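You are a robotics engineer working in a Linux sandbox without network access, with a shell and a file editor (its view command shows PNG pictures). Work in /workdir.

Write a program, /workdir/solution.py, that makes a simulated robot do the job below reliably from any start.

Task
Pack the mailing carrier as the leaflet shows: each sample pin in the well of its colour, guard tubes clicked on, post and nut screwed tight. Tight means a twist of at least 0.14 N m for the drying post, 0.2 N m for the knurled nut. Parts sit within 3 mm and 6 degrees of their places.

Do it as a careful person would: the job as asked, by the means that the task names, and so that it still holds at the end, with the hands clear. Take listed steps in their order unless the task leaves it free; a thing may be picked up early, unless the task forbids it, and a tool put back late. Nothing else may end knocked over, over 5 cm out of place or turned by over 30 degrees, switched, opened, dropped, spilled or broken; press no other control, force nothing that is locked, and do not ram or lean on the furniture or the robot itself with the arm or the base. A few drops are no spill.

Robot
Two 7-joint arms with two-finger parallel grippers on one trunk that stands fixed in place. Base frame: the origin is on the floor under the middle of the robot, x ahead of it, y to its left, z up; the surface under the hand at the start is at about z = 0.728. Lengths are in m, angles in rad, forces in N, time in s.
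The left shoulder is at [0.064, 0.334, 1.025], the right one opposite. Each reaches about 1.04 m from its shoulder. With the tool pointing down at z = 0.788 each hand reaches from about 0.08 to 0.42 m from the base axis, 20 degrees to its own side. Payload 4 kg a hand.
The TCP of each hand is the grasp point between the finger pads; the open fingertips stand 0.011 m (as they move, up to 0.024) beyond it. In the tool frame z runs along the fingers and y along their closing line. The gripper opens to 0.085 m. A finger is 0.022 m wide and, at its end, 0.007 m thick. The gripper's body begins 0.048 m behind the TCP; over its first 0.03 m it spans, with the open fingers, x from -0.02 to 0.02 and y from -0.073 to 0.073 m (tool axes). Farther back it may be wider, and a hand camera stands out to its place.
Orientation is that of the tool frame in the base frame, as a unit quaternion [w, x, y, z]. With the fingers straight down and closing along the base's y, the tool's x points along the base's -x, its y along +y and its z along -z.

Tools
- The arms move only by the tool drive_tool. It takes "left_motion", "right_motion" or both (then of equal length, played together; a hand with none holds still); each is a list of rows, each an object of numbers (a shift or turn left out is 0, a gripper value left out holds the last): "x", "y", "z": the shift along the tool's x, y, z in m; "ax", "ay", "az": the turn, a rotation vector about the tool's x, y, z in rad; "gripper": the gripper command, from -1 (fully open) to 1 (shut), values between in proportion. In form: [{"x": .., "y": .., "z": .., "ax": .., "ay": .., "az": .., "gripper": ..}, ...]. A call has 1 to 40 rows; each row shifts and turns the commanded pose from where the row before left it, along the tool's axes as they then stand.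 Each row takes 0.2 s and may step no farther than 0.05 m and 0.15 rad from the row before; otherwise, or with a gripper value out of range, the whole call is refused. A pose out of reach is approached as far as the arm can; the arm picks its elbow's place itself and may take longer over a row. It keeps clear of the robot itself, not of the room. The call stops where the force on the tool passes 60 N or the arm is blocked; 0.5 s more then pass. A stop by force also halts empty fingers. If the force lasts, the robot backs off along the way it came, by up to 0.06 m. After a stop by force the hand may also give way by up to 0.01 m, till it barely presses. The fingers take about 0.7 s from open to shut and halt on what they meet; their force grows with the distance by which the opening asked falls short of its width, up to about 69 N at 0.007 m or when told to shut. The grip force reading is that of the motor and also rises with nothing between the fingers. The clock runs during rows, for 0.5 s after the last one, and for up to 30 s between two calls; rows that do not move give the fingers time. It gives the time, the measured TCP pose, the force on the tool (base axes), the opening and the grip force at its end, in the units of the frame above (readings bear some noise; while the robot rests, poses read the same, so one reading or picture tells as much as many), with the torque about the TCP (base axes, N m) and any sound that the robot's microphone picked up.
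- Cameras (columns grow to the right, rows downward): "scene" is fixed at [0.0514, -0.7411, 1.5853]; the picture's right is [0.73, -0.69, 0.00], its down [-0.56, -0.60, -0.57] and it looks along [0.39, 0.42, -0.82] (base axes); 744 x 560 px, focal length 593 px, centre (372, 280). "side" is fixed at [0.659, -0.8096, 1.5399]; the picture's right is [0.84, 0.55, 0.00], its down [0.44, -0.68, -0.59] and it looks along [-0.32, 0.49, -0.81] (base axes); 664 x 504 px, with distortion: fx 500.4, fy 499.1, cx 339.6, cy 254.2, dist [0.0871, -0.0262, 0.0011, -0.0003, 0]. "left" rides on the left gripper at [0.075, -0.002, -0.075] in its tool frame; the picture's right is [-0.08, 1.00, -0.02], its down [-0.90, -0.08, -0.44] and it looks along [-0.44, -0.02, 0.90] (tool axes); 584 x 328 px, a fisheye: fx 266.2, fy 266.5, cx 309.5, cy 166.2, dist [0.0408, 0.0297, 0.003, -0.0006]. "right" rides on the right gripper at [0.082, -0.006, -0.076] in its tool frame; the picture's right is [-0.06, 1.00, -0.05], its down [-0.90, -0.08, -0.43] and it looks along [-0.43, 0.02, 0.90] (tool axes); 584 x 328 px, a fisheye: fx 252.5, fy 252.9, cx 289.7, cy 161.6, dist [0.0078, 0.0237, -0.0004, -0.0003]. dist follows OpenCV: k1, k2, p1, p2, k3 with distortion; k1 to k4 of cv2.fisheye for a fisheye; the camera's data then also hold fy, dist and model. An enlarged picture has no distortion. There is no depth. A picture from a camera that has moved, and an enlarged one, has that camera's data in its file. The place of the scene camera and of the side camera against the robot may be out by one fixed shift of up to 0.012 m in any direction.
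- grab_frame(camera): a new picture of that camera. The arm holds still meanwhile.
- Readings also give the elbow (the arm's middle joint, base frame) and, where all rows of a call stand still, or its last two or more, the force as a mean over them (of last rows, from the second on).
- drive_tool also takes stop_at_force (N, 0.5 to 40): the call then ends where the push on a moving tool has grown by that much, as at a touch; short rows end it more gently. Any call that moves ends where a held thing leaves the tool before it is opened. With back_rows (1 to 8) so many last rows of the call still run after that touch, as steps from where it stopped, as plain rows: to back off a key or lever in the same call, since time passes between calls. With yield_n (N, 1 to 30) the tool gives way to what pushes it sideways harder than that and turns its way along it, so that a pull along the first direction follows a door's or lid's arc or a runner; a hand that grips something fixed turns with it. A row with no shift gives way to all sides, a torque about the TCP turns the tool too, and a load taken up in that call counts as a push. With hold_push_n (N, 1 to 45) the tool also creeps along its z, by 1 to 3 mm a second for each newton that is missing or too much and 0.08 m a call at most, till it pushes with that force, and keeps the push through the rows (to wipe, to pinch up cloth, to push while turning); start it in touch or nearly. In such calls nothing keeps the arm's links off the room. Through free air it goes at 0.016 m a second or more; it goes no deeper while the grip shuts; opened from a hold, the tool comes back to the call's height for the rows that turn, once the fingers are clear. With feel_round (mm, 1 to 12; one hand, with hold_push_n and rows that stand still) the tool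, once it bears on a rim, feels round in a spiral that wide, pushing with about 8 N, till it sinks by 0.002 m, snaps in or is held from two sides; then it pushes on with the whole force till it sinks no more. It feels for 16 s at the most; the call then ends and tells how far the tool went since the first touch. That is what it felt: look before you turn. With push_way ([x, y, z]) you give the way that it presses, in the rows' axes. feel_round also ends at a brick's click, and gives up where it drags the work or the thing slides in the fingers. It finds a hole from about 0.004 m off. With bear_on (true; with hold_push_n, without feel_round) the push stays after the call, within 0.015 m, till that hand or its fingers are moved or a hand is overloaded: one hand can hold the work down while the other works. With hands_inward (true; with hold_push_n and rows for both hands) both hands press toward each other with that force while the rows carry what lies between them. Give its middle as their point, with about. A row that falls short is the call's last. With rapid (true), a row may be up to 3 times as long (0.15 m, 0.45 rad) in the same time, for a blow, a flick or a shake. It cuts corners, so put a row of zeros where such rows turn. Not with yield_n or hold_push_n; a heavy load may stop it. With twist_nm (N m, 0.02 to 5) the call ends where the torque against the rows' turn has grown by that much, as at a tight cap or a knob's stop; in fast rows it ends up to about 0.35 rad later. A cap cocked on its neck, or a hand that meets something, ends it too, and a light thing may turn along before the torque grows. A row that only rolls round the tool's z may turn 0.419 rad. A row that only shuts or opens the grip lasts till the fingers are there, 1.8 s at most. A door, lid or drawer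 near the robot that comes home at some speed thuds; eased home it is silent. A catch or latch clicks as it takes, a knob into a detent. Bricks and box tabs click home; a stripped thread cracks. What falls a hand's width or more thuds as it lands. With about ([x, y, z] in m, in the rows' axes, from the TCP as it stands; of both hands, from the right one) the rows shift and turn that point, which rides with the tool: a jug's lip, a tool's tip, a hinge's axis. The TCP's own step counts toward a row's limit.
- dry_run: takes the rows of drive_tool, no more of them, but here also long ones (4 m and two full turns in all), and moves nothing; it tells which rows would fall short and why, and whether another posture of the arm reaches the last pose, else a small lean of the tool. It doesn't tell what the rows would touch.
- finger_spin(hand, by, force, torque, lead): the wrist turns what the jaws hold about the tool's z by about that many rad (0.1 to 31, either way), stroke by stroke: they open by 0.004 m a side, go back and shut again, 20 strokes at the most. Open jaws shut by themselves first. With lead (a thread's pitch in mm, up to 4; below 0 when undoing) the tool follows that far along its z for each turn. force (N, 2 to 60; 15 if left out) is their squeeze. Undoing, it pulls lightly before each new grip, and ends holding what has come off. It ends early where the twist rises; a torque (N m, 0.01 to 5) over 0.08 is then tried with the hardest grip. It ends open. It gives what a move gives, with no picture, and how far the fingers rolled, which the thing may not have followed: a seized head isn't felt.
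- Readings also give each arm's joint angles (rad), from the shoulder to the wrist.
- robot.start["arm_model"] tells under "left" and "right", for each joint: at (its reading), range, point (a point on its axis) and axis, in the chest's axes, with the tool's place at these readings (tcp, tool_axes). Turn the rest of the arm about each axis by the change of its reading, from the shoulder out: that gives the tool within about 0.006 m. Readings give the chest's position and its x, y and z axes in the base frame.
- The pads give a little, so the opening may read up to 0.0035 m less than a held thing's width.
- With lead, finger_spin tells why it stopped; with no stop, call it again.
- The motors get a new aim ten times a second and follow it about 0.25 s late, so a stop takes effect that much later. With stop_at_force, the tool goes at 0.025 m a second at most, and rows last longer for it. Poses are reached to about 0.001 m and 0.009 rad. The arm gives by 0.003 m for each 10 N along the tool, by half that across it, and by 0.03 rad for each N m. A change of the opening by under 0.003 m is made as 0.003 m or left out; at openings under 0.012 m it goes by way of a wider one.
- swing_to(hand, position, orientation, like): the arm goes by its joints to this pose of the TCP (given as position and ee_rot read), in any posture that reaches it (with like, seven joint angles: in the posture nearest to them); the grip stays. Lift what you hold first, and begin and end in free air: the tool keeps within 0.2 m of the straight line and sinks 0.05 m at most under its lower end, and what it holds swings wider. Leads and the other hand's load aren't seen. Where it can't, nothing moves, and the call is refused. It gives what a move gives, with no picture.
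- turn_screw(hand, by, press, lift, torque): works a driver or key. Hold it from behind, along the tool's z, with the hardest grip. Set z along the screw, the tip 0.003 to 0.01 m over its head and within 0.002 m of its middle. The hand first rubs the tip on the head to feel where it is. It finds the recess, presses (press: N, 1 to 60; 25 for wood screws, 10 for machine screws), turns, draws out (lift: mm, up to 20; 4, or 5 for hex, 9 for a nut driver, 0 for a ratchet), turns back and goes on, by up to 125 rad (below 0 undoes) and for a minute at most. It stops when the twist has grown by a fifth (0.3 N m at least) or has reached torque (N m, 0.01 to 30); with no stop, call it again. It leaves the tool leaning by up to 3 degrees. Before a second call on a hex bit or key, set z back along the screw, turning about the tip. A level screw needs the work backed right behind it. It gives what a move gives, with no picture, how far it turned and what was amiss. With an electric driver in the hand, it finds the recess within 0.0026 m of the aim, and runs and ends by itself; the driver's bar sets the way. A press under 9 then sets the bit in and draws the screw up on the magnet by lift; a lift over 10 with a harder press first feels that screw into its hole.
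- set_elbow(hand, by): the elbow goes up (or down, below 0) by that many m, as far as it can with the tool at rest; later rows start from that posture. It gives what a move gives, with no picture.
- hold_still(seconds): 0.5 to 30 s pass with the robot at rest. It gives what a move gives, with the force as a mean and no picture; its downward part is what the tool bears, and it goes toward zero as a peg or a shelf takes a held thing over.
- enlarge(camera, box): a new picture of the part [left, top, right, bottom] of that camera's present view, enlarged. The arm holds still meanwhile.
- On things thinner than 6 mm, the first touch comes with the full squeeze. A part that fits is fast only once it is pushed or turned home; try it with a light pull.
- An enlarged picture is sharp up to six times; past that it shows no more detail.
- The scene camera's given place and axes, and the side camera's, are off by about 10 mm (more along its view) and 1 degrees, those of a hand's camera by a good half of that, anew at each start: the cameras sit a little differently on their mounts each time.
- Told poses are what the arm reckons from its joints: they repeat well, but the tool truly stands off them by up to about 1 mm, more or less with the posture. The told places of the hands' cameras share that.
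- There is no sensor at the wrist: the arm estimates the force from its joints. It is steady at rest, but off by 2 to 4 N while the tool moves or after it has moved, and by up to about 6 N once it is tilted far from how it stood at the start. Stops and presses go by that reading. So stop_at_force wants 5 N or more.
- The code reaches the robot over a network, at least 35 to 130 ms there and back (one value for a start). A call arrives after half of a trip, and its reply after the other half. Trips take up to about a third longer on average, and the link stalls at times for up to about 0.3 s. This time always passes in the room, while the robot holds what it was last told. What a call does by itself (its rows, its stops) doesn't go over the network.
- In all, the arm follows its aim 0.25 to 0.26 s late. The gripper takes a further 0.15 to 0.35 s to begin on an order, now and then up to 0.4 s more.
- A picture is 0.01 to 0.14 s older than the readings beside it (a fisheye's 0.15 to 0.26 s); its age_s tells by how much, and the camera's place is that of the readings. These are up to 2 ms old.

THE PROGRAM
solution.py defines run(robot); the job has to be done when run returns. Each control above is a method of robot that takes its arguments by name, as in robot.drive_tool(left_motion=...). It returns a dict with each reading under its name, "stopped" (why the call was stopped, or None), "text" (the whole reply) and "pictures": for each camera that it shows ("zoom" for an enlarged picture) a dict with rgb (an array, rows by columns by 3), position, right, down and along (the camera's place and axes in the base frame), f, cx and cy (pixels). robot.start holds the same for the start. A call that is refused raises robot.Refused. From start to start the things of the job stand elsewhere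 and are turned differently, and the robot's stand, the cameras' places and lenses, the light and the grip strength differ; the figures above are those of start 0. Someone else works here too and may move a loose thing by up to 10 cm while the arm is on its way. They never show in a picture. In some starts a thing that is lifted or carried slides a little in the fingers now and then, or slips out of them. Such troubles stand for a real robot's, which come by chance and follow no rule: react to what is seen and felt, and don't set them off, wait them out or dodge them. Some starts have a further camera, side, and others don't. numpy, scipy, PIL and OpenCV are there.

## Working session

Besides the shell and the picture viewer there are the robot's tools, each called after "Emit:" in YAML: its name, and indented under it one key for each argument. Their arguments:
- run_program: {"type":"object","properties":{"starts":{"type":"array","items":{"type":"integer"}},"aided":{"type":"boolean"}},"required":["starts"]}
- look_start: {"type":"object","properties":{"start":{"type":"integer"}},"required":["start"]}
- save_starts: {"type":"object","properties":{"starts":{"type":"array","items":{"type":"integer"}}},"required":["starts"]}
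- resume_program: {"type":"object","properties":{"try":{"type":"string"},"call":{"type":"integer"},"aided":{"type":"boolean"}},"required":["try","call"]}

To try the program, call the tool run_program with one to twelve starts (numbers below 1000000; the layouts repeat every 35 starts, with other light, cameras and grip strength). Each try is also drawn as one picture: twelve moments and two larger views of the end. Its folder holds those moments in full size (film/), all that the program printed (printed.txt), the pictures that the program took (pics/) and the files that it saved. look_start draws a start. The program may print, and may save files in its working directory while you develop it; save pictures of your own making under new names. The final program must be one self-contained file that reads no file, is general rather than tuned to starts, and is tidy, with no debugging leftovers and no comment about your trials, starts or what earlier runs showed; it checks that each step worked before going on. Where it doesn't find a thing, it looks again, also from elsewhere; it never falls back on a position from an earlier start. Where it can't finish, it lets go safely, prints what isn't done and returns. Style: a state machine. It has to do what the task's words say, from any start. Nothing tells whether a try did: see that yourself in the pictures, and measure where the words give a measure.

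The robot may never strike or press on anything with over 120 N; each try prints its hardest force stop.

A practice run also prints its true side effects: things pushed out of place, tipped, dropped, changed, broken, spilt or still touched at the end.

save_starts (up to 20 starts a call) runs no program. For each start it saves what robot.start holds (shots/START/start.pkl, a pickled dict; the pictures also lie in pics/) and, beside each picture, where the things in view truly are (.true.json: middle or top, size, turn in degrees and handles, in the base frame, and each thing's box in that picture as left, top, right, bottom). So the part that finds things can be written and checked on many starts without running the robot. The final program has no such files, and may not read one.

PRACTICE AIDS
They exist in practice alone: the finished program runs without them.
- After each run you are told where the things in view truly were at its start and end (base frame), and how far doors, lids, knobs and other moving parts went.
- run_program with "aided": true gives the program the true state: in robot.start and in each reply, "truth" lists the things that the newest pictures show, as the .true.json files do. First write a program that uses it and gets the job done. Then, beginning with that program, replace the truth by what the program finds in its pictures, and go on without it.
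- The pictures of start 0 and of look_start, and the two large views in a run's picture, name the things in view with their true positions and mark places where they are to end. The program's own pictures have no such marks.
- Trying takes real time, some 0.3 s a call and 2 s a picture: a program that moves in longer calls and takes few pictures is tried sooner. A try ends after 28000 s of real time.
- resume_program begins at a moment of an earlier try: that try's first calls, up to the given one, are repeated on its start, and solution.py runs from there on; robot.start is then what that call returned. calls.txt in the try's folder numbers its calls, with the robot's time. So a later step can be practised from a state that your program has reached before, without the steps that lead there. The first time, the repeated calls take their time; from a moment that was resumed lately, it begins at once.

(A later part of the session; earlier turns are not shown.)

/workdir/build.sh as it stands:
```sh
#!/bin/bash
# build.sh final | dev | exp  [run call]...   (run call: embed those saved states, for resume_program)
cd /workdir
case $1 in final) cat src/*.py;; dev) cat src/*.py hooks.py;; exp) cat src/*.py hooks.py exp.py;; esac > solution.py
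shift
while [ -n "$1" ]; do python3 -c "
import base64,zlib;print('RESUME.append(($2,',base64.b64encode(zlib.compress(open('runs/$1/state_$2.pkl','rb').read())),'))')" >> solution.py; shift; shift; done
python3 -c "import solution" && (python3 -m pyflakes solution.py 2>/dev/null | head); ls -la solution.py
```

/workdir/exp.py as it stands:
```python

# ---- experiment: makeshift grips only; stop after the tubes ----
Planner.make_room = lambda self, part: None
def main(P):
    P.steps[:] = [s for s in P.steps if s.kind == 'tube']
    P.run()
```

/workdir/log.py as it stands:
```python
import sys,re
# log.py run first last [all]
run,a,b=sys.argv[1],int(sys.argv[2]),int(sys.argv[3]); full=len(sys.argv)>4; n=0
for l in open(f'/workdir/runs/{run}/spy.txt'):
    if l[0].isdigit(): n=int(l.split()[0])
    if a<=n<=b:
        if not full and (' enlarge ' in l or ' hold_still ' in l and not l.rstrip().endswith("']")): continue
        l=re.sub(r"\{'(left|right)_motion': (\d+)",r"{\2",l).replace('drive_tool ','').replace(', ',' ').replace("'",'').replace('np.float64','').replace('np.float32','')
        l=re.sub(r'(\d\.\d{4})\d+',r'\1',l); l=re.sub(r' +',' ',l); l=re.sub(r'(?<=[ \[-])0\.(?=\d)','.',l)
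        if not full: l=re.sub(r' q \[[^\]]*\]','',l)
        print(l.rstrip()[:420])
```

```bash
cd /workdir; python3 log.py 027_start122 985 1142 | grep -E "tighten|close_fingers|fitted" | sed -E 's/push_way.*\} //; s/hold_push_n: //; s/tighten\///' | cut -c1-140 | head -52; grep -c press_cap runs/027_start122/spy.txt; ls runs/027_start122/state_* | tail -20 | tr '\n' ' ' | sed 's/runs.027_start122.state_//g'
```

```text
986 1434.7 idle_twist r {6} p [.5993 -.0053 .8715] F [-.2 -.5 -1.0] M [.02 -.13 .1] w .0413 .0
987 1436.4 idle_twist r {6} p [.5994 -.0052 .8718] F [.7 -1.0 .6] M [.06 -.07 .13] w .0413 .0
988 1438.2 idle_twist r {6} p [.5994 -.005 .8717] F [.8 -1.8 .0] M [.19 .04 -.08] w .0413 .0
989 1439.9 idle_twist r {6} p [.5996 -.0054 .8715] F [.3 -1.0 .0] M [.03 .01 -.05] w .0413 .0
990 1441.7 idle_twist r {6} p [.5996 -.0049 .8714] F [.2 -.4 -.5] M [-.04 -.09 -.06] w .0413 .1
991 1443.5 idle_twist r {6} p [.599 -.0056 .8711] F [-.7 -1.7 -.4] M [.19 -.18 .05] w .0413 .1
992 1445.2 idle_twist r {6} p [.5993 -.0057 .8717] F [.2 .3 .1] M [-.22 -.09 .09] w .0413 .1
993 1447.0 idle_twist r {6} p [.5996 -.0047 .8715] F [.4 -.3 -.6] M [-.01 .0 .18] w .0413 .0
994 1448.7 idle_twist r {6} p [.5994 -.0046 .8716] F [-.6 -1.5 -.3] M [.18 -.17 -.06] w .0413 .1
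995 1450.5 idle_twist r {6} p [.5997 -.005 .8712] F [.7 -.7 -.8] M [.01 -.01 .05] w .0413 .0
996 1452.2 idle_twist r {6} p [.5992 -.0057 .8712] F [-.1 -1.1 .2] M [.13 -.15 .05] w .0413 .1
997 1454.0 idle_twist r {6} p [.5995 -.0053 .8716] F [.9 -.7 -.1] M [.06 .03 -.06] w .0413 .0
 # fit measure_fitted pic 324 sup .88 shown 1.0 moved [ .14 -.36 -.51] deg .6
 # fitted nut [ .23 -.4 .46] .6 carrier [599.23 -4.87 721.22] 26.72 .52
1003 1462.1 take_again/close_fingers/grip r {1} p [.5993 -.0055 .8716] F [-.8 -1.3 -.3] M [.11 -.16 .02] w .0289 19.8
1004 1462.9 grip r {1} p [.5993 -.0055 .8716] F [-.7 -1.3 -.4] M [.12 -.15 .02] w .0289 33.3
1005 1466.2 press r {14 14 p [.5992 -.0055 .8714] F [-4.0 -3.0 13.1] M [.05 .09 .03] w .0289 32.7
1008 1471.3 press r {14 14 p [.5995 -.0053 .8711] F [-4.5 -4.1 13.8] M [-.01 .03 -.06] w .0289 32.8
1011 1476.4 press r {14 14 p [.5995 -.0053 .8708] F [-3.8 -3.1 13.7] M [-.08 .21 .01] w .0289 33.3
1014 1481.4 press r {14 14 p [.5994 -.0053 .8702] F [-3.6 -4.0 14.0] M [-.01 .11 .05] w .0289 32.9
1017 1486.4 press r {14 14 p [.5995 -.005 .8698] F [-4.8 -3.5 14.1] M [.02 -.05 .04] w .0289 32.9
1020 1491.5 press r {14 14 p [.5997 -.0049 .8694] F [-3.0 -3.3 13.2] M [-.03 .14 -.03] w .0289 33.4
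1023 1496.5 press r {14 14 p [.5999 -.0048 .869] F [-3.8 -4.4 12.5] M [.16 -.02 .07] w .0289 33.4
1026 1501.6 press r {14 14 p [.6 -.0049 .8687] F [-3.0 -3.8 13.5] M [.09 -.16 .06] w .0289 33.7
1029 1506.6 press r {14 14 p [.6002 -.0049 .8682] F [-2.6 -2.8 13.5] M [.02 -.06 -.1] w .0289 32.8
1032 1511.6 press r {14 14 p [.6001 -.0051 .868] F [-3.9 -4.4 13.1] M [.27 -.09 .1] w .0289 33.2
1035 1516.7 press r {14 14 p [.6001 -.0053 .8676] F [-2.6 -3.9 13.6] M [.16 -.01 .0] w .0289 32.7
1038 1521.7 press r {14 14 p [.6 -.0052 .8668] F [-2.0 -2.8 13.0] M [-.01 .1 -.02] w .0289 32.2
 # fit measure_fitted pic 338 sup .84 shown 1.0 moved [ .03 -.43 -.72] deg .74
 # fitted nut [ 0. -.54 0. ] .74 carrier [599.49 -4.72 720.88] 26.69 .48
1046 1541.1 take_again r {3} p [.6 -.0053 .8715] F [.2 -.8 -.5] M [.06 -.07 .03] w .041 .0
1047 1542.5 take_again/close_fingers/grip r {1} p [.5998 -.0055 .8715] F [-.6 -.8 -.6] M [.12 -.17 .09] w .0285 19.5
1048 1543.7 grip r {1} p [.5998 -.0055 .8716] F [-.5 -.7 -.6] M [.11 -.16 .09] w .0285 33.1
1049 1547.1 press r {14 9 p [.5998 -.0054 .8715] F [-1.5 -3.5 9.0] M [.07 .15 .0] w .0285 33.2
1052 1552.1 press r {14 9 p [.5996 -.0055 .8714] F [-1.5 -3.5 8.4] M [.03 .14 -.09] w .0285 32.8
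1055 1557.2 press r {14 9 p [.5995 -.0055 .8714] F [-3.1 -3.9 9.2] M [.06 .11 -.06] w .0285 33.4
1058 1562.4 press r {14 9 p [.5995 -.0054 .871] F [-2.0 -3.9 8.5] M [.15 .1 .02] w .0285 32.7
1061 1567.4 press r {14 9 p [.5993 -.0053 .8709] F [-2.4 -4.4 9.8] M [.17 .06 .03] w .0285 33.2
1064 1572.5 press r {14 9 p [.5993 -.0052 .8707] F [-1.8 -2.8 9.9] M [-.03 .1 .11] w .0285 32.8
1067 1577.5 press r {14 9 p [.5993 -.005 .8707] F [-4.8 -5.0 9.7] M [.22 .06 .03] w .0285 33.1
1070 1583.0 press r {14 9 p [.5995 -.0049 .8706] F [-5.0 -3.9 9.1] M [-.07 -.02 .18] w .0285 32.7
1073 1588.0 press r {14 9 p [.5995 -.0049 .8705] F [-3.8 -4.0 10.9] M [.02 -.11 .24] w .0289 32.8
1076 1593.0 press r {14 9 p [.5996 -.005 .8702] F [-3.1 -3.9 9.3] M [.11 .01 .23] w .0289 32.9
1079 1598.5 press r {14 9 p [.5997 -.0051 .8699] F [-2.9 -3.2 9.3] M [-.04 .06 .32] w .0289 33.2
1082 1603.5 press r {14 9 p [.6004 -.0056 .8686] F [-1.3 -4.9 8.1] M [.1 -.06 .15] w .0289 33.3
1085 1610.5 press r {14 9 p [.6001 -.0055 .8676] F [-2.8 -3.6 9.7] M [.16 -.26 .27] w .0289 33.0
 # fit measure_fitted pic 353 sup .84 shown 1.0 moved [-.05 -.41 .04] deg .65
 # fitted nut [-.07 -.51 -.14] .65 carrier [599.71 -4.22 721.07] 26.19 .48
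1093 1631.2 take_again r {2} p [.5999 -.0046 .8705] F [-.6 -.6 -.1] M [.1 -.14 -.01] w .041 .2
1094 1633.0 take_again/close_fingers/grip r {1} p [.5999 -.0045 .8707] F [-1.0 -1.3 1.1] M [.18 -.21 -.02] w .0285 19.7
1095 1634.3 grip r {1} p [.5999 -.0045 .8707] F [-.9 -1.4 1.4] M [.15 -.12 -.04] w .0285 33.3
1096 1639.3 press r {14 8 p [.5999 -.0044 .87] F [-2.7 -4.3 9.7] M [.1 .17 .28] w .0289 33.6
0
485.pkl 504.pkl 517.pkl 543.pkl 562.pkl 575.pkl 600.pkl 620.pkl 633.pkl 661.pkl 680.pkl 693.pkl 717.pkl 730.pkl 829.pkl 843.pkl 863.pkl 876.pkl 896.pkl 909.pkl 
```

```bash
cd /workdir && ./build.sh final && python3 - <<'E'
import ast,re,collections
s=open('solution.py').read(); t=ast.parse(s)
print('lines',s.count('\n'),'long',[i+1 for i,l in enumerate(s.splitlines()) if len(l)>120],'trailing',[i+1 for i,l in enumerate(s.splitlines()) if l!=l.rstrip()])
words=collections.Counter(re.findall(r'\w+',s))
names={n.name for n in ast.walk(t) if isinstance(n,(ast.FunctionDef,ast.ClassDef))}|{n.id for n in ast.walk(t) if isinstance(n,ast.Name) and isinstance(n.ctx,ast.Store)}|{a.asname or a.name for n in ast.walk(t) if isinstance(n,(ast.Import,ast.ImportFrom)) for a in n.names}|{n.attr for n in ast.walk(t) if isinstance(n,ast.Attribute) and isinstance(n.ctx,ast.Store)}
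print('used once',[n for n in names if words[n]<2])
for f in ast.walk(t):
    if isinstance(f,ast.FunctionDef):
        st={n.id for n in ast.walk(f) if isinstance(n,ast.Name) and isinstance(n.ctx,ast.Store)}|{a.arg for a in f.args.args}
        ld={n.id for n in ast.walk(f) if isinstance(n,ast.Name) and isinstance(n.ctx,ast.Load)}
        if st-ld-{'_','self'}: print('unused in',f.name,st-ld-{'_','self'})
print(re.findall(r'(?i).*(?:debug|truth|open\(|pickle|trial|start \d|todo).*',s))
print([l.strip() for l in s.splitlines() if 'print(' in l])
E
cp solution.py tmp/final_028.py
```

```text
-rw-r--r-- 1 agent agent 110471 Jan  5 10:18 solution.py
lines 2222 long [] trailing []
used once ['__matmul__']
['        def in_the_open(part):']
['print(f"{state.__name__}: {setback}")', 'print("not done: " + ", ".join(step.kind for step in self.undone) if self.undone']
```

Emit:
run_program:
  starts: [24,25,26,27,28,29,30,31,32,33,34]

```text
start 24: the program ran to its end; ended at 3320 s after 1313 calls; force stops 0; side effects: none; picture: runs/028_start24/film.png
truly, at the start (base frame, m): carrier base middle [0.522, -0.254, 0.745], turned -4.0 degrees; red sample pin middle [0.379, -0.259, 0.751], turned 118.0 degrees; yellow sample pin middle [0.47, -0.003, 0.751], turned 127.0 degrees; green sample pin middle [0.642, -0.191, 0.751], turned 103.0 degrees; blue sample pin middle [0.421, -0.309, 0.751], turned 60.0 degrees; orange sample pin middle [0.346, -0.147, 0.751], turned 177.0 degrees; purple sample pin middle [0.387, -0.025, 0.751], turned -47.0 degrees; carrier cover middle [0.618, -0.445, 0.776], turned 3.0 degrees; sealing washer middle [0.593, 0.015, 0.732], turned -149.0 degrees; guard tube middle [0.438, -0.603, 0.75], turned -50.0 degrees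; guard tube middle [0.36, -0.462, 0.739], turned -82.0 degrees; guard tube middle [0.536, -0.618, 0.739], turned -178.0 degrees; guard tube middle [0.538, -0.452, 0.739], turned 8.0 degrees; guard tube middle [0.557, -0.549, 0.739], turned 162.0 degrees; guard tube middle [0.451, -0.457, 0.75], turned -12.0 degrees; drying post middle [0.633, -0.091, 0.8], turned -133.0 degrees
truly, at the end (base frame, m): carrier base middle [0.522, -0.254, 0.745], turned -4.0 degrees; red sample pin middle [0.495, -0.293, 0.773], turned 119.0 degrees; yellow sample pin middle [0.542, -0.297, 0.773], turned 67.0 degrees; green sample pin middle [0.569, -0.258, 0.773], turned 123.0 degrees; blue sample pin middle [0.549, -0.215, 0.773], turned 81.0 degrees; orange sample pin middle [0.501, -0.212, 0.773], turned 177.0 degrees; purple sample pin middle [0.475, -0.25, 0.773], turned 73.0 degrees; carrier cover middle [0.618, -0.445, 0.776], turned 3.0 degrees; sealing washer middle [0.593, 0.015, 0.732], turned -149.0 degrees; guard tube middle [0.569, -0.258, 0.788], turned 5.0 degrees; guard tube middle [0.501, -0.212, 0.788], turned -61.0 degrees; guard tube middle [0.549, -0.215, 0.788], turned -35.0 degrees; guard tube middle [0.538, -0.452, 0.739], turned 8.0 degrees; guard tube middle [0.542, -0.297, 0.788], turned 42.0 degrees; guard tube middle [0.495, -0.293, 0.788], turned -57.0 degrees; drying post middle [0.633, -0.091, 0.8], turned -133.0 degrees
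take: the tube has shifted
approach: the tube is not where it was
approach: the tube is not where it was
approach: the tube is not where it was
choose: there is no tube that can be taken
approach: the tube is not where it was
choose: there is no tube that can be taken
not done: tube, post, cover, washer, nut

start 25: the program ran to its end; ended at 1856 s after 1159 calls; force stops 0; side effects: none; picture: runs/028_start25/film.png
truly, at the start (base frame, m): carrier base middle [0.516, -0.098, 0.756], turned 95.0 degrees; red sample pin middle [0.654, 0.006, 0.762], turned -143.0 degrees; yellow sample pin middle [0.601, 0.197, 0.762], turned -40.0 degrees; green sample pin middle [0.405, -0.115, 0.762], turned 12.0 degrees; blue sample pin middle [0.401, -0.056, 0.762], turned 152.0 degrees; orange sample pin middle [0.335, -0.058, 0.762], turned 97.0 degrees; purple sample pin middle [0.343, -0.106, 0.762], turned 149.0 degrees; carrier cover middle [0.562, -0.314, 0.787], turned -167.0 degrees; sealing washer middle [0.46, 0.202, 0.744], turned 58.0 degrees; guard tube middle [0.354, -0.004, 0.751], turned 114.0 degrees; guard tube middle [0.412, -0.202, 0.761], turned -87.0 degrees; guard tube middle [0.347, -0.229, 0.761], turned -98.0 degrees; guard tube middle [0.648, -0.101, 0.751], turned 175.0 degrees; guard tube middle [0.304, -0.362, 0.751], turned 138.0 degrees; guard tube middle [0.272, -0.183, 0.751], turned 164.0 degrees; drying post middle [0.569, 0.112, 0.811], turned 103.0 degrees
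truly, at the end (base frame, m): carrier base middle [0.521, -0.099, 0.756], turned 75.0 degrees; red sample pin middle [0.553, -0.132, 0.784], turned 177.0 degrees; yellow sample pin middle [0.565, -0.087, 0.784], turned -139.0 degrees; green sample pin middle [0.533, -0.055, 0.784], turned -29.0 degrees; blue sample pin middle [0.488, -0.066, 0.784], turned -148.0 degrees; orange sample pin middle [0.476, -0.111, 0.784], turned -42.0 degrees; purple sample pin middle [0.509, -0.144, 0.784], turned 69.0 degrees; carrier cover middle [0.521, -0.099, 0.803], turned -157.0 degrees; sealing washer middle [0.521, -0.099, 0.855], turned 47.0 degrees; guard tube middle [0.565, -0.087, 0.798], turned 74.0 degrees; guard tube middle [0.553, -0.132, 0.798], turned 122.0 degrees; guard tube middle [0.509, -0.144, 0.798], turned 161.0 degrees; guard tube middle [0.476, -0.111, 0.798], turned 124.0 degrees; guard tube middle [0.488, -0.066, 0.798], turned 55.0 degrees; guard tube middle [0.533, -0.055, 0.798], turned 64.0 degrees; drying post middle [0.521, -0.099, 0.816], turned -52.0 degrees
the carrier is packed

start 26: the program ran to its end; ended at 1828 s after 1170 calls; force stops 0; side effects: none; picture: runs/028_start26/film.png
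truly, at the start (base frame, m): carrier base middle [0.644, 0.057, 0.754], turned -39.0 degrees; red sample pin middle [0.737, 0.132, 0.761], turned 89.0 degrees; yellow sample pin middle [0.323, 0.144, 0.761], turned 163.0 degrees; green sample pin middle [0.514, 0.002, 0.761], turned -165.0 degrees; blue sample pin middle [0.499, 0.068, 0.761], turned 61.0 degrees; orange sample pin middle [0.415, 0.274, 0.761], turned 88.0 degrees; purple sample pin middle [0.377, 0.074, 0.761], turned -73.0 degrees; carrier cover middle [0.778, -0.049, 0.786], turned -126.0 degrees; sealing washer middle [0.465, -0.051, 0.742], turned 161.0 degrees; guard tube middle [0.63, -0.033, 0.749], turned -125.0 degrees; guard tube middle [0.563, -0.048, 0.749], turned -147.0 degrees; guard tube middle [0.749, -0.234, 0.759], turned 96.0 degrees; guard tube middle [0.64, -0.266, 0.749], turned 168.0 degrees; guard tube middle [0.671, -0.191, 0.759], turned 10.0 degrees; guard tube middle [0.595, -0.179, 0.759], turned 81.0 degrees; drying post middle [0.58, 0.239, 0.81], turned -93.0 degrees
truly, at the end (base frame, m): carrier base middle [0.645, 0.057, 0.754], turned -39.0 degrees; red sample pin middle [0.601, 0.04, 0.782], turned 49.0 degrees; yellow sample pin middle [0.637, 0.01, 0.782], turned 103.0 degrees; green sample pin middle [0.682, 0.027, 0.782], turned -145.0 degrees; blue sample pin middle [0.689, 0.073, 0.782], turned 6.0 degrees; orange sample pin middle [0.653, 0.103, 0.782], turned 128.0 degrees; purple sample pin middle [0.609, 0.087, 0.782], turned -134.0 degrees; carrier cover middle [0.645, 0.057, 0.802], turned -127.0 degrees; sealing washer middle [0.645, 0.056, 0.855], turned 121.0 degrees; guard tube middle [0.609, 0.087, 0.797], turned -16.0 degrees; guard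 tube middle [0.689, 0.073, 0.797], turned 133.0 degrees; guard tube middle [0.637, 0.01, 0.797], turned -164.0 degrees; guard tube middle [0.653, 0.103, 0.797], turned 148.0 degrees; guard tube middle [0.601, 0.04, 0.797], turned -43.0 degrees; guard tube middle [0.682, 0.027, 0.797], turned 92.0 degrees; drying post middle [0.645, 0.057, 0.815], turned 51.0 degrees
the carrier is packed

start 27: the program ran to its end; ended at 1883 s after 1153 calls; force stops 0; side effects: none; picture: runs/028_start27/film.png
truly, at the start (base frame, m): carrier base middle [0.554, 0.013, 0.744], turned 88.0 degrees; red sample pin middle [0.427, -0.034, 0.751], turned 62.0 degrees; yellow sample pin middle [0.628, 0.285, 0.751], turned -171.0 degrees; green sample pin middle [0.377, 0.107, 0.751], turned -166.0 degrees; blue sample pin middle [0.385, 0.156, 0.751], turned 59.0 degrees; orange sample pin middle [0.669, 0.108, 0.751], turned 161.0 degrees; purple sample pin middle [0.496, 0.29, 0.751], turned 100.0 degrees; carrier cover middle [0.65, -0.219, 0.776], turned -150.0 degrees; sealing washer middle [0.681, -0.039, 0.732], turned 166.0 degrees; guard tube middle [0.532, -0.284, 0.749], turned -43.0 degrees; guard tube middle [0.423, -0.289, 0.739], turned 106.0 degrees; guard tube middle [0.503, -0.22, 0.749], turned -77.0 degrees; guard tube middle [0.42, 0.038, 0.739], turned -107.0 degrees; guard tube middle [0.448, -0.117, 0.749], turned 25.0 degrees; guard tube middle [0.668, 0.008, 0.739], turned -29.0 degrees; drying post middle [0.673, 0.198, 0.799], turned -102.0 degrees
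truly, at the end (base frame, m): carrier base middle [0.56, 0.008, 0.744], turned 37.0 degrees; red sample pin middle [0.566, -0.038, 0.772], turned -28.0 degrees; yellow sample pin middle [0.603, -0.01, 0.772], turned -18.0 degrees; green sample pin middle [0.597, 0.036, 0.772], turned -176.0 degrees; blue sample pin middle [0.554, 0.054, 0.772], turned -111.0 degrees; orange sample pin middle [0.517, 0.025, 0.772], turned 130.0 degrees; purple sample pin middle [0.524, -0.021, 0.772], turned 89.0 degrees; carrier cover middle [0.561, 0.008, 0.791], turned -156.0 degrees; sealing washer middle [0.561, 0.008, 0.843], turned -131.0 degrees; guard tube middle [0.554, 0.054, 0.786], turned -111.0 degrees; guard tube middle [0.524, -0.021, 0.786], turned -124.0 degrees; guard tube middle [0.597, 0.036, 0.786], turned 161.0 degrees; guard tube middle [0.603, -0.01, 0.786], turned 150.0 degrees; guard tube middle [0.566, -0.038, 0.786], turned -85.0 degrees; guard tube middle [0.517, 0.025, 0.786], turned -76.0 degrees; drying post middle [0.56, 0.008, 0.804], turned 48.0 degrees
the carrier is packed

start 28: the program ran to its end; ended at 2225 s after 1313 calls; force stops 0; side effects: none; picture: runs/028_start28/film.png
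truly, at the start (base frame, m): carrier base middle [0.619, -0.045, 0.756], turned -83.0 degrees; red sample pin middle [0.464, -0.102, 0.763], turned 32.0 degrees; yellow sample pin middle [0.663, 0.134, 0.763], turned 174.0 degrees; green sample pin middle [0.382, 0.176, 0.763], turned 130.0 degrees; blue sample pin middle [0.353, 0.035, 0.763], turned -174.0 degrees; orange sample pin middle [0.518, 0.208, 0.763], turned 161.0 degrees; purple sample pin middle [0.358, 0.102, 0.763], turned -73.0 degrees; carrier cover middle [0.587, -0.306, 0.788], turned -93.0 degrees; sealing washer middle [0.553, -0.173, 0.744], turned 105.0 degrees; guard tube middle [0.63, -0.179, 0.751], turned -129.0 degrees; guard tube middle [0.386, -0.184, 0.761], turned 123.0 degrees; guard tube middle [0.576, -0.204, 0.751], turned -134.0 degrees; guard tube middle [0.43, 0.0, 0.751], turned 114.0 degrees; guard tube middle [0.394, -0.071, 0.751], turned 174.0 degrees; guard tube middle [0.482, -0.163, 0.751], turned 44.0 degrees; drying post middle [0.615, 0.123, 0.812], turned 169.0 degrees
truly, at the end (base frame, m): carrier base middle [0.621, -0.043, 0.756], turned -174.0 degrees; red sample pin middle [0.641, 0.0, 0.784], turned -34.0 degrees; yellow sample pin middle [0.594, -0.005, 0.784], turned -57.0 degrees; green sample pin middle [0.575, -0.048, 0.784], turned -81.0 degrees; blue sample pin middle [0.602, -0.086, 0.784], turned 135.0 degrees; orange sample pin middle [0.649, -0.081, 0.784], turned 110.0 degrees; purple sample pin middle [0.668, -0.038, 0.784], turned -164.0 degrees; carrier cover middle [0.621, -0.043, 0.804], turned -135.0 degrees; sealing washer middle [0.621, -0.043, 0.856], turned 63.0 degrees; guard tube middle [0.668, -0.038, 0.799], turned 94.0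 degrees; guard tube middle [0.575, -0.048, 0.799], turned -78.0 degrees; guard tube middle [0.594, -0.005, 0.799], turned 10.0 degrees; guard tube middle [0.602, -0.086, 0.799], turned 103.0 degrees; guard tube middle [0.649, -0.081, 0.799], turned 43.0 degrees; guard tube middle [0.641, 0.0, 0.799], turned -4.0 degrees; drying post middle [0.621, -0.043, 0.817], turned 164.0 degrees
check: the carrier is not where it was
find_carrier: the carrier was not found again
find_carrier: the carrier was not found again
approach: the nut is not where it was
the carrier is packed

start 29: the program ran to its end; ended at 1716 s after 1131 calls; force stops 0; side effects: none; picture: runs/028_start29/film.png
truly, at the start (base frame, m): carrier base middle [0.615, 0.105, 0.741], turned -35.0 degrees; red sample pin middle [0.267, 0.124, 0.748], turned -47.0 degrees; yellow sample pin middle [0.473, 0.304, 0.748], turned -130.0 degrees; green sample pin middle [0.654, 0.214, 0.748], turned -70.0 degrees; blue sample pin middle [0.568, 0.331, 0.748], turned -130.0 degrees; orange sample pin middle [0.313, 0.086, 0.748], turned 177.0 degrees; purple sample pin middle [0.382, 0.259, 0.748], turned -75.0 degrees; carrier cover middle [0.816, 0.009, 0.773], turned 135.0 degrees; sealing washer middle [0.394, 0.051, 0.729], turned -69.0 degrees; guard tube middle [0.529, -0.067, 0.736], turned -172.0 degrees; guard tube middle [0.469, 0.03, 0.736], turned 50.0 degrees; guard tube middle [0.668, -0.244, 0.736], turned -17.0 degrees; guard tube middle [0.417, -0.019, 0.736], turned -87.0 degrees; guard tube middle [0.709, -0.283, 0.736], turned 58.0 degrees; guard tube middle [0.769, -0.232, 0.736], turned -153.0 degrees; drying post middle [0.528, 0.243, 0.796], turned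 -86.0 degrees
truly, at the end (base frame, m): carrier base middle [0.616, 0.106, 0.741], turned -38.0 degrees; red sample pin middle [0.573, 0.089, 0.769], turned -52.0 degrees; yellow sample pin middle [0.61, 0.06, 0.769], turned -53.0 degrees; green sample pin middle [0.654, 0.077, 0.769], turned -153.0 degrees; blue sample pin middle [0.66, 0.124, 0.769], turned 68.0 degrees; orange sample pin middle [0.623, 0.152, 0.769], turned -146.0 degrees; purple sample pin middle [0.58, 0.135, 0.769], turned -139.0 degrees; carrier cover middle [0.617, 0.106, 0.788], turned 134.0 degrees; sealing washer middle [0.617, 0.106, 0.841], turned 10.0 degrees; guard tube middle [0.654, 0.077, 0.784], turned -96.0 degrees; guard tube middle [0.66, 0.124, 0.784], turned -92.0 degrees; guard tube middle [0.61, 0.06, 0.784], turned -80.0 degrees; guard tube middle [0.623, 0.152, 0.784], turned -110.0 degrees; guard tube middle [0.58, 0.135, 0.784], turned -125.0 degrees; guard tube middle [0.573, 0.089, 0.784], turned -57.0 degrees; drying post middle [0.616, 0.106, 0.802], turned 24.0 degrees
the carrier is packed

start 30: the program ran to its end; ended at 1935 s after 1276 calls; force stops 0; side effects: none; picture: runs/028_start30/film.png
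truly, at the start (base frame, m): carrier base middle [0.615, 0.122, 0.742], turned -49.0 degrees; red sample pin middle [0.479, 0.388, 0.748], turned -150.0 degrees; yellow sample pin middle [0.44, 0.048, 0.748], turned 12.0 degrees; green sample pin middle [0.411, 0.337, 0.748], turned -83.0 degrees; blue sample pin middle [0.622, 0.284, 0.748], turned 37.0 degrees; orange sample pin middle [0.571, 0.355, 0.748], turned 177.0 degrees; purple sample pin middle [0.684, 0.022, 0.748], turned -14.0 degrees; carrier cover middle [0.893, -0.061, 0.772], turned -132.0 degrees; sealing washer middle [0.344, 0.218, 0.73], turned 137.0 degrees; guard tube middle [0.379, 0.08, 0.737], turned 48.0 degrees; guard tube middle [0.776, 0.175, 0.737], turned -18.0 degrees; guard tube middle [0.604, -0.078, 0.746], turned -49.0 degrees; guard tube middle [0.535, 0.022, 0.737], turned 56.0 degrees; guard tube middle [0.818, 0.045, 0.737], turned 152.0 degrees; guard tube middle [0.506, -0.074, 0.737], turned 33.0 degrees; drying post middle [0.507, 0.262, 0.794], turned -129.0 degrees
truly, at the end (base frame, m): carrier base middle [0.623, 0.119, 0.742], turned -61.0 degrees; red sample pin middle [0.579, 0.119, 0.768], turned 157.0 degrees; yellow sample pin middle [0.601, 0.08, 0.768], turned 0.0 degrees; green sample pin middle [0.646, 0.08, 0.768], turned 25.0 degrees; blue sample pin middle [0.668, 0.118, 0.768], turned 5.0 degrees; orange sample pin middle [0.646, 0.157, 0.768], turned 145.0 degrees; purple sample pin middle [0.602, 0.157, 0.768], turned -7.0 degrees; carrier cover middle [0.778, 0.055, 0.772], turned 63.0 degrees; sealing washer middle [0.344, 0.218, 0.73], turned 137.0 degrees; guard tube middle [0.602, 0.157, 0.782], turned 156.0 degrees; guard tube middle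 [0.579, 0.119, 0.782], turned -102.0 degrees; guard tube middle [0.646, 0.08, 0.782], turned 180.0 degrees; guard tube middle [0.668, 0.118, 0.782], turned 143.0 degrees; guard tube middle [0.646, 0.157, 0.782], turned 160.0 degrees; guard tube middle [0.601, 0.08, 0.782], turned 160.0 degrees; drying post middle [0.623, 0.119, 0.799], turned 37.0 degrees
align: the carrier is not where it was
not done: cover, washer, nut

start 31: the program ran to its end; ended at 1783 s after 1170 calls; force stops 0; side effects: none; picture: runs/028_start31/film.png
truly, at the start (base frame, m): carrier base middle [0.438, -0.093, 0.741], turned -76.0 degrees; red sample pin middle [0.577, -0.052, 0.747], turned -29.0 degrees; yellow sample pin middle [0.62, 0.092, 0.747], turned 46.0 degrees; green sample pin middle [0.448, 0.197, 0.747], turned 15.0 degrees; blue sample pin middle [0.272, 0.137, 0.747], turned -45.0 degrees; orange sample pin middle [0.597, 0.016, 0.747], turned 81.0 degrees; purple sample pin middle [0.34, -0.108, 0.747], turned 77.0 degrees; carrier cover middle [0.511, -0.291, 0.772], turned -88.0 degrees; sealing washer middle [0.32, -0.026, 0.729], turned -86.0 degrees; guard tube middle [0.262, -0.208, 0.736], turned -9.0 degrees; guard tube middle [0.33, -0.161, 0.736], turned 91.0 degrees; guard tube middle [0.38, -0.265, 0.746], turned -150.0 degrees; guard tube middle [0.35, -0.073, 0.736], turned -51.0 degrees; guard tube middle [0.509, -0.397, 0.736], turned -134.0 degrees; guard tube middle [0.356, -0.395, 0.746], turned -123.0 degrees; drying post middle [0.541, 0.127, 0.795], turned -179.0 degrees
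truly, at the end (base frame, m): carrier base middle [0.439, -0.092, 0.741], turned -77.0 degrees; red sample pin middle [0.395, -0.079, 0.768], turned -8.0 degrees; yellow sample pin middle [0.406, -0.124, 0.768], turned -20.0 degrees; green sample pin middle [0.45, -0.137, 0.768], turned -65.0 degrees; blue sample pin middle [0.483, -0.105, 0.768], turned -26.0 degrees; orange sample pin middle [0.472, -0.061, 0.768], turned -20.0 degrees; purple sample pin middle [0.428, -0.048, 0.768], turned 57.0 degrees; carrier cover middle [0.439, -0.092, 0.787], turned -68.0 degrees; sealing washer middle [0.439, -0.092, 0.839], turned 173.0 degrees; guard tube middle [0.472, -0.061, 0.783], turned 50.0 degrees; guard tube middle [0.483, -0.105, 0.783], turned -167.0 degrees; guard tube middle [0.428, -0.048, 0.783], turned 134.0 degrees; guard tube middle [0.45, -0.137, 0.783], turned 151.0 degrees; guard tube middle [0.395, -0.079, 0.783], turned -15.0 degrees; guard tube middle [0.406, -0.124, 0.783], turned 112.0 degrees; drying post middle [0.439, -0.092, 0.801], turned 72.0 degrees
the carrier is packed

start 32: the program ran to its end; ended at 2281 s after 1365 calls; force stops 0; side effects: none; picture: runs/028_start32/film.png
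truly, at the start (base frame, m): carrier base middle [0.444, -0.326, 0.749], turned -95.0 degrees; red sample pin middle [0.603, -0.144, 0.755], turned 116.0 degrees; yellow sample pin middle [0.259, -0.37, 0.755], turned -25.0 degrees; green sample pin middle [0.352, -0.238, 0.755], turned 24.0 degrees; blue sample pin middle [0.57, -0.429, 0.755], turned -85.0 degrees; orange sample pin middle [0.273, -0.161, 0.755], turned -27.0 degrees; purple sample pin middle [0.344, -0.029, 0.755], turned -140.0 degrees; carrier cover middle [0.502, -0.523, 0.78], turned -79.0 degrees; sealing washer middle [0.602, -0.203, 0.737], turned -104.0 degrees; guard tube middle [0.578, -0.343, 0.744], turned 134.0 degrees; guard tube middle [0.461, -0.627, 0.744], turned 38.0 degrees; guard tube middle [0.306, -0.317, 0.744], turned 82.0 degrees; guard tube middle [0.354, -0.659, 0.744], turned 57.0 degrees; guard tube middle [0.296, -0.507, 0.754], turned 60.0 degrees; guard tube middle [0.388, -0.595, 0.744], turned 87.0 degrees; drying post middle [0.502, -0.156, 0.804], turned -91.0 degrees
truly, at the end (base frame, m): carrier base middle [0.45, -0.328, 0.749], turned -113.0 degrees; red sample pin middle [0.422, -0.291, 0.777], turned 137.0 degrees; yellow sample pin middle [0.404, -0.334, 0.777], turned -83.0 degrees; green sample pin middle [0.432, -0.37, 0.777], turned -93.0 degrees; blue sample pin middle [0.477, -0.365, 0.777], turned -143.0 degrees; orange sample pin middle [0.496, -0.323, 0.777], turned 14.0 degrees; purple sample pin middle [0.468, -0.286, 0.777], turned 143.0 degrees; carrier cover middle [0.45, -0.328, 0.796], turned -70.0 degrees; sealing washer middle [0.449, -0.328, 0.848], turned -75.0 degrees; guard tube middle [0.422, -0.291, 0.791], turned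 93.0 degrees; guard tube middle [0.477, -0.365, 0.791], turned -66.0 degrees; guard tube middle [0.496, -0.323, 0.791], turned 102.0 degrees; guard tube middle [0.468, -0.286, 0.791], turned 89.0 degrees; guard tube middle [0.404, -0.334, 0.791], turned 58.0 degrees; guard tube middle [0.432, -0.37, 0.791], turned 15.0 degrees; drying post middle [0.45, -0.328, 0.809], turned -137.0 degrees
the carrier is packed

start 33: the program ran to its end; ended at 1855 s after 1218 calls; force stops 0; side effects: none; picture: runs/028_start33/film.png
truly, at the start (base frame, m): carrier base middle [0.585, -0.081, 0.753], turned -37.0 degrees; red sample pin middle [0.637, 0.079, 0.76], turned -179.0 degrees; yellow sample pin middle [0.555, 0.012, 0.76], turned -42.0 degrees; green sample pin middle [0.504, -0.023, 0.76], turned 29.0 degrees; blue sample pin middle [0.505, -0.214, 0.76], turned 58.0 degrees; orange sample pin middle [0.313, -0.035, 0.76], turned 4.0 degrees; purple sample pin middle [0.521, -0.161, 0.76], turned 26.0 degrees; carrier cover middle [0.786, -0.184, 0.784], turned -37.0 degrees; sealing washer middle [0.374, -0.146, 0.741], turned 144.0 degrees; guard tube middle [0.638, -0.46, 0.748], turned -140.0 degrees; guard tube middle [0.727, -0.407, 0.754], turned -109.0 degrees; guard tube middle [0.651, -0.173, 0.748], turned -148.0 degrees; guard tube middle [0.735, -0.328, 0.757], turned 140.0 degrees; guard tube middle [0.592, -0.394, 0.748], turned 50.0 degrees; guard tube middle [0.373, -0.103, 0.748], turned 93.0 degrees; drying post middle [0.511, 0.115, 0.806], turned 104.0 degrees
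truly, at the end (base frame, m): carrier base middle [0.59, -0.081, 0.753], turned -43.0 degrees; red sample pin middle [0.547, -0.095, 0.78], turned 155.0 degrees; yellow sample pin middle [0.581, -0.125, 0.78], turned 12.0 degrees; green sample pin middle [0.623, -0.112, 0.78], turned 83.0 degrees; blue sample pin middle [0.633, -0.068, 0.78], turned 112.0 degrees; orange sample pin middle [0.6, -0.038, 0.78], turned -62.0 degrees; purple sample pin middle [0.557, -0.051, 0.78], turned 20.0 degrees; carrier cover middle [0.59, -0.082, 0.799], turned -21.0 degrees; sealing washer middle [0.591, -0.082, 0.849], turned 140.0 degrees; guard tube middle [0.547, -0.095, 0.794], turned -66.0 degrees; guard tube middle [0.581, -0.125, 0.794], turned 38.0 degrees; guard tube middle [0.633, -0.068, 0.794], turned -94.0 degrees; guard tube middle [0.557, -0.051, 0.794], turned -85.0 degrees; guard tube middle [0.6, -0.038, 0.794], turned -176.0 degrees; guard tube middle [0.623, -0.112, 0.794], turned -153.0 degrees; drying post middle [0.59, -0.081, 0.811], turned -57.0 degrees
the carrier is packed

start 34: the program ran to its end; ended at 3438 s after 1058 calls; force stops 0; side effects: none; picture: runs/028_start34/film.png
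truly, at the start (base frame, m): carrier base middle [0.709, -0.008, 0.738], turned -81.0 degrees; red sample pin middle [0.383, -0.002, 0.744], turned 46.0 degrees; yellow sample pin middle [0.42, 0.141, 0.744], turned 112.0 degrees; green sample pin middle [0.345, 0.065, 0.744], turned -157.0 degrees; blue sample pin middle [0.6, -0.085, 0.744], turned 85.0 degrees; orange sample pin middle [0.528, -0.215, 0.744], turned 154.0 degrees; purple sample pin middle [0.479, -0.041, 0.744], turned -136.0 degrees; carrier cover middle [0.857, -0.182, 0.769], turned -56.0 degrees; sealing washer middle [0.551, -0.09, 0.726], turned -124.0 degrees; guard tube middle [0.697, -0.251, 0.742], turned -95.0 degrees; guard tube middle [0.618, -0.193, 0.742], turned 111.0 degrees; guard tube middle [0.783, -0.282, 0.738], turned 65.0 degrees; guard tube middle [0.706, -0.178, 0.738], turned 57.0 degrees; guard tube middle [0.498, -0.106, 0.733], turned 3.0 degrees; guard tube middle [0.675, -0.392, 0.733], turned -122.0 degrees; drying post middle [0.602, 0.193, 0.791], turned 134.0 degrees
truly, at the end (base frame, m): carrier base middle [0.71, -0.007, 0.738], turned -81.0 degrees; red sample pin middle [0.668, 0.01, 0.765], turned 27.0 degrees; yellow sample pin middle [0.675, -0.035, 0.765], turned 153.0 degrees; green sample pin middle [0.717, -0.051, 0.765], turned 103.0 degrees; blue sample pin middle [0.752, -0.023, 0.765], turned 85.0 degrees; orange sample pin middle [0.745, 0.022, 0.765], turned -166.0 degrees; purple sample pin middle [0.703, 0.038, 0.765], turned -175.0 degrees; carrier cover middle [0.857, -0.182, 0.769], turned -56.0 degrees; sealing washer middle [0.551, -0.09, 0.726], turned -124.0 degrees; guard tube middle [0.697, -0.251, 0.742], turned -95.0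 degrees; guard tube middle [0.618, -0.193, 0.742], turned 111.0 degrees; guard tube middle [0.783, -0.282, 0.738], turned 65.0 degrees; guard tube middle [0.706, -0.178, 0.738], turned 57.0 degrees; guard tube middle [0.498, -0.106, 0.733], turned 3.0 degrees; guard tube middle [0.675, -0.392, 0.733], turned -122.0 degrees; drying post middle [0.602, 0.193, 0.791], turned 134.0 degrees
choose: there is no tube that can be taken
choose: there is no tube that can be taken
choose: there is no tube that can be taken
choose: there is no tube that can be taken
choose: there is no tube that can be taken
not done: tube, tube, tube, tube, tube, tube, post, cover, washer, nut
```

```bash
cd /workdir; cat offline.py; head -c 600 runs/028_start34/calls.txt; ls runs/028_start34/pics | wc -l
```

```text
exec(open('/workdir/dev.py').read())
import io
def DEBUG(*a): pass
SPY=None
class _In(pickle.Unpickler):
    def persistent_load(s, k): return globals()[k]
def states(run): return sorted(int(f.split('_')[-1][:-4]) for f in glob.glob(f'/workdir/runs/{run}/state_*.pkl'))
def state(run,call):
    P=_In(open(f'/workdir/runs/{run}/state_{call}.pkl','rb')).load()[0]
    if P.survey and not hasattr(P.survey,'refuted'): P.survey.refuted=[]
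    if P.planner: P.planner.__dict__.setdefault('tried',[])
    return P
def call_of(run,n):
    for l in open(f'/workdir/runs/{run}/spy.txt'):
        if ' enlarge ' in l and l.rstrip().endswith(f'pic {n}'): return int(l.split()[0])
_meta={}
def pic_of(run,n):
    if run not in _meta: _meta[run]=pickle.load(open(f'/workdir/runs/{run}/pics.pkl','rb')), sorted(glob.glob(f'/workdir/runs/{run}/pics/*_zoom.png'),key=lambda f:int(os.path.basename(f).split('_')[0]))
    (P,x),files=_meta[run]; m=next(m for m in P if m['n']==n)
    d=dict(m['data']); d['rgb']=np.array(Image.open(files[n-1]).convert('RGB')); cam,tool=Pose(*m['cam']),Pose(*m['tool'])
    pic=Picture(d,cam,tool,hand_boxes(m['opening'],tool.inward(cam.p))[:9]); pic.meta=m; pic.n=n
    return pic
def scene(run,n):
    """picture n with the last saved state before it"""
    c=call_of(run,n); S=states(run); P=state(run,max([s for s in S if s<=c] or S[:1])); pic=pic_of(run,n)
    return P,pic,next(a for a in P.cell.arms if a.side==pic.meta['side'])
def crop(pic,items,point,radius,text='',size=350):
    px=pic.pixel_size(point); up=size/(2*radius/px); im=draw(pic,items,'',up); u=np.round(pic.pixels(point)*up).astype(int)
    im=cv2.copyMakeBorder(im,size,size,size,size,0)[u[1]+size//2:u[1]+size//2+size,u[0]+size//2:u[0]+size//2+size].copy()
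    cv2.putText(im,text,(5,20),0,0.6,(0,0,0),4); cv2.putText(im,text,(5,20),0,0.6,(255,255,0),1); return im
def map_of(P,size=600,marks=()):
    c=P.cell; x=dict(base=(c.carrier.pose.p,c.carrier.pose.R),sheet=P.survey.sheet,edges=P.survey.edges,scale=P.planner.mm/MM,parts=[(p.kind,p.well,p.pose.p,p.pose.R) for p in c.parts])
    im=draw_map(x,size); B=c.carrier.pose.p; uv=lambda p:(int(size*.43-(p[1]-B[1])*size),int(size*.5-(p[0]-B[0])*size))
    for p in P.planner.free_places: cv2.drawMarker(im,uv(p),(255,255,255),0,7)
    for p,col in marks: cv2.circle(im,uv(p),2,col,-1)
    return im
1 5.8 s drive_tool
2 9.4 s drive_tool
3 10.6 s hold_still
4 10.7 s enlarge
5 16.5 s drive_tool
6 17.6 s hold_still
7 17.7 s enlarge
8 20.6 s drive_tool
9 21.7 s hold_still
10 21.8 s enlarge
11 26.0 s drive_tool
12 27.7 s set_elbow
13 28.8 s hold_still
14 28.9 s enlarge
15 32.6 s drive_tool
16 33.7 s hold_still
17 33.8 s enlarge
18 40.7 s drive_tool
19 41.8 s hold_still
20 41.9 s enlarge
21 45.5 s drive_tool
22 47.5 s set_elbow
23 48.6 s hold_still
24 48.7 s enlarge
25 51.5 s drive_tool
26 52.6 s hold_still
27 52.7 s enlarge
28 57.0 s drive_tool
29 57.9 s set_elbow
30 63.7 s drive_tool
31 65.3 1052
```

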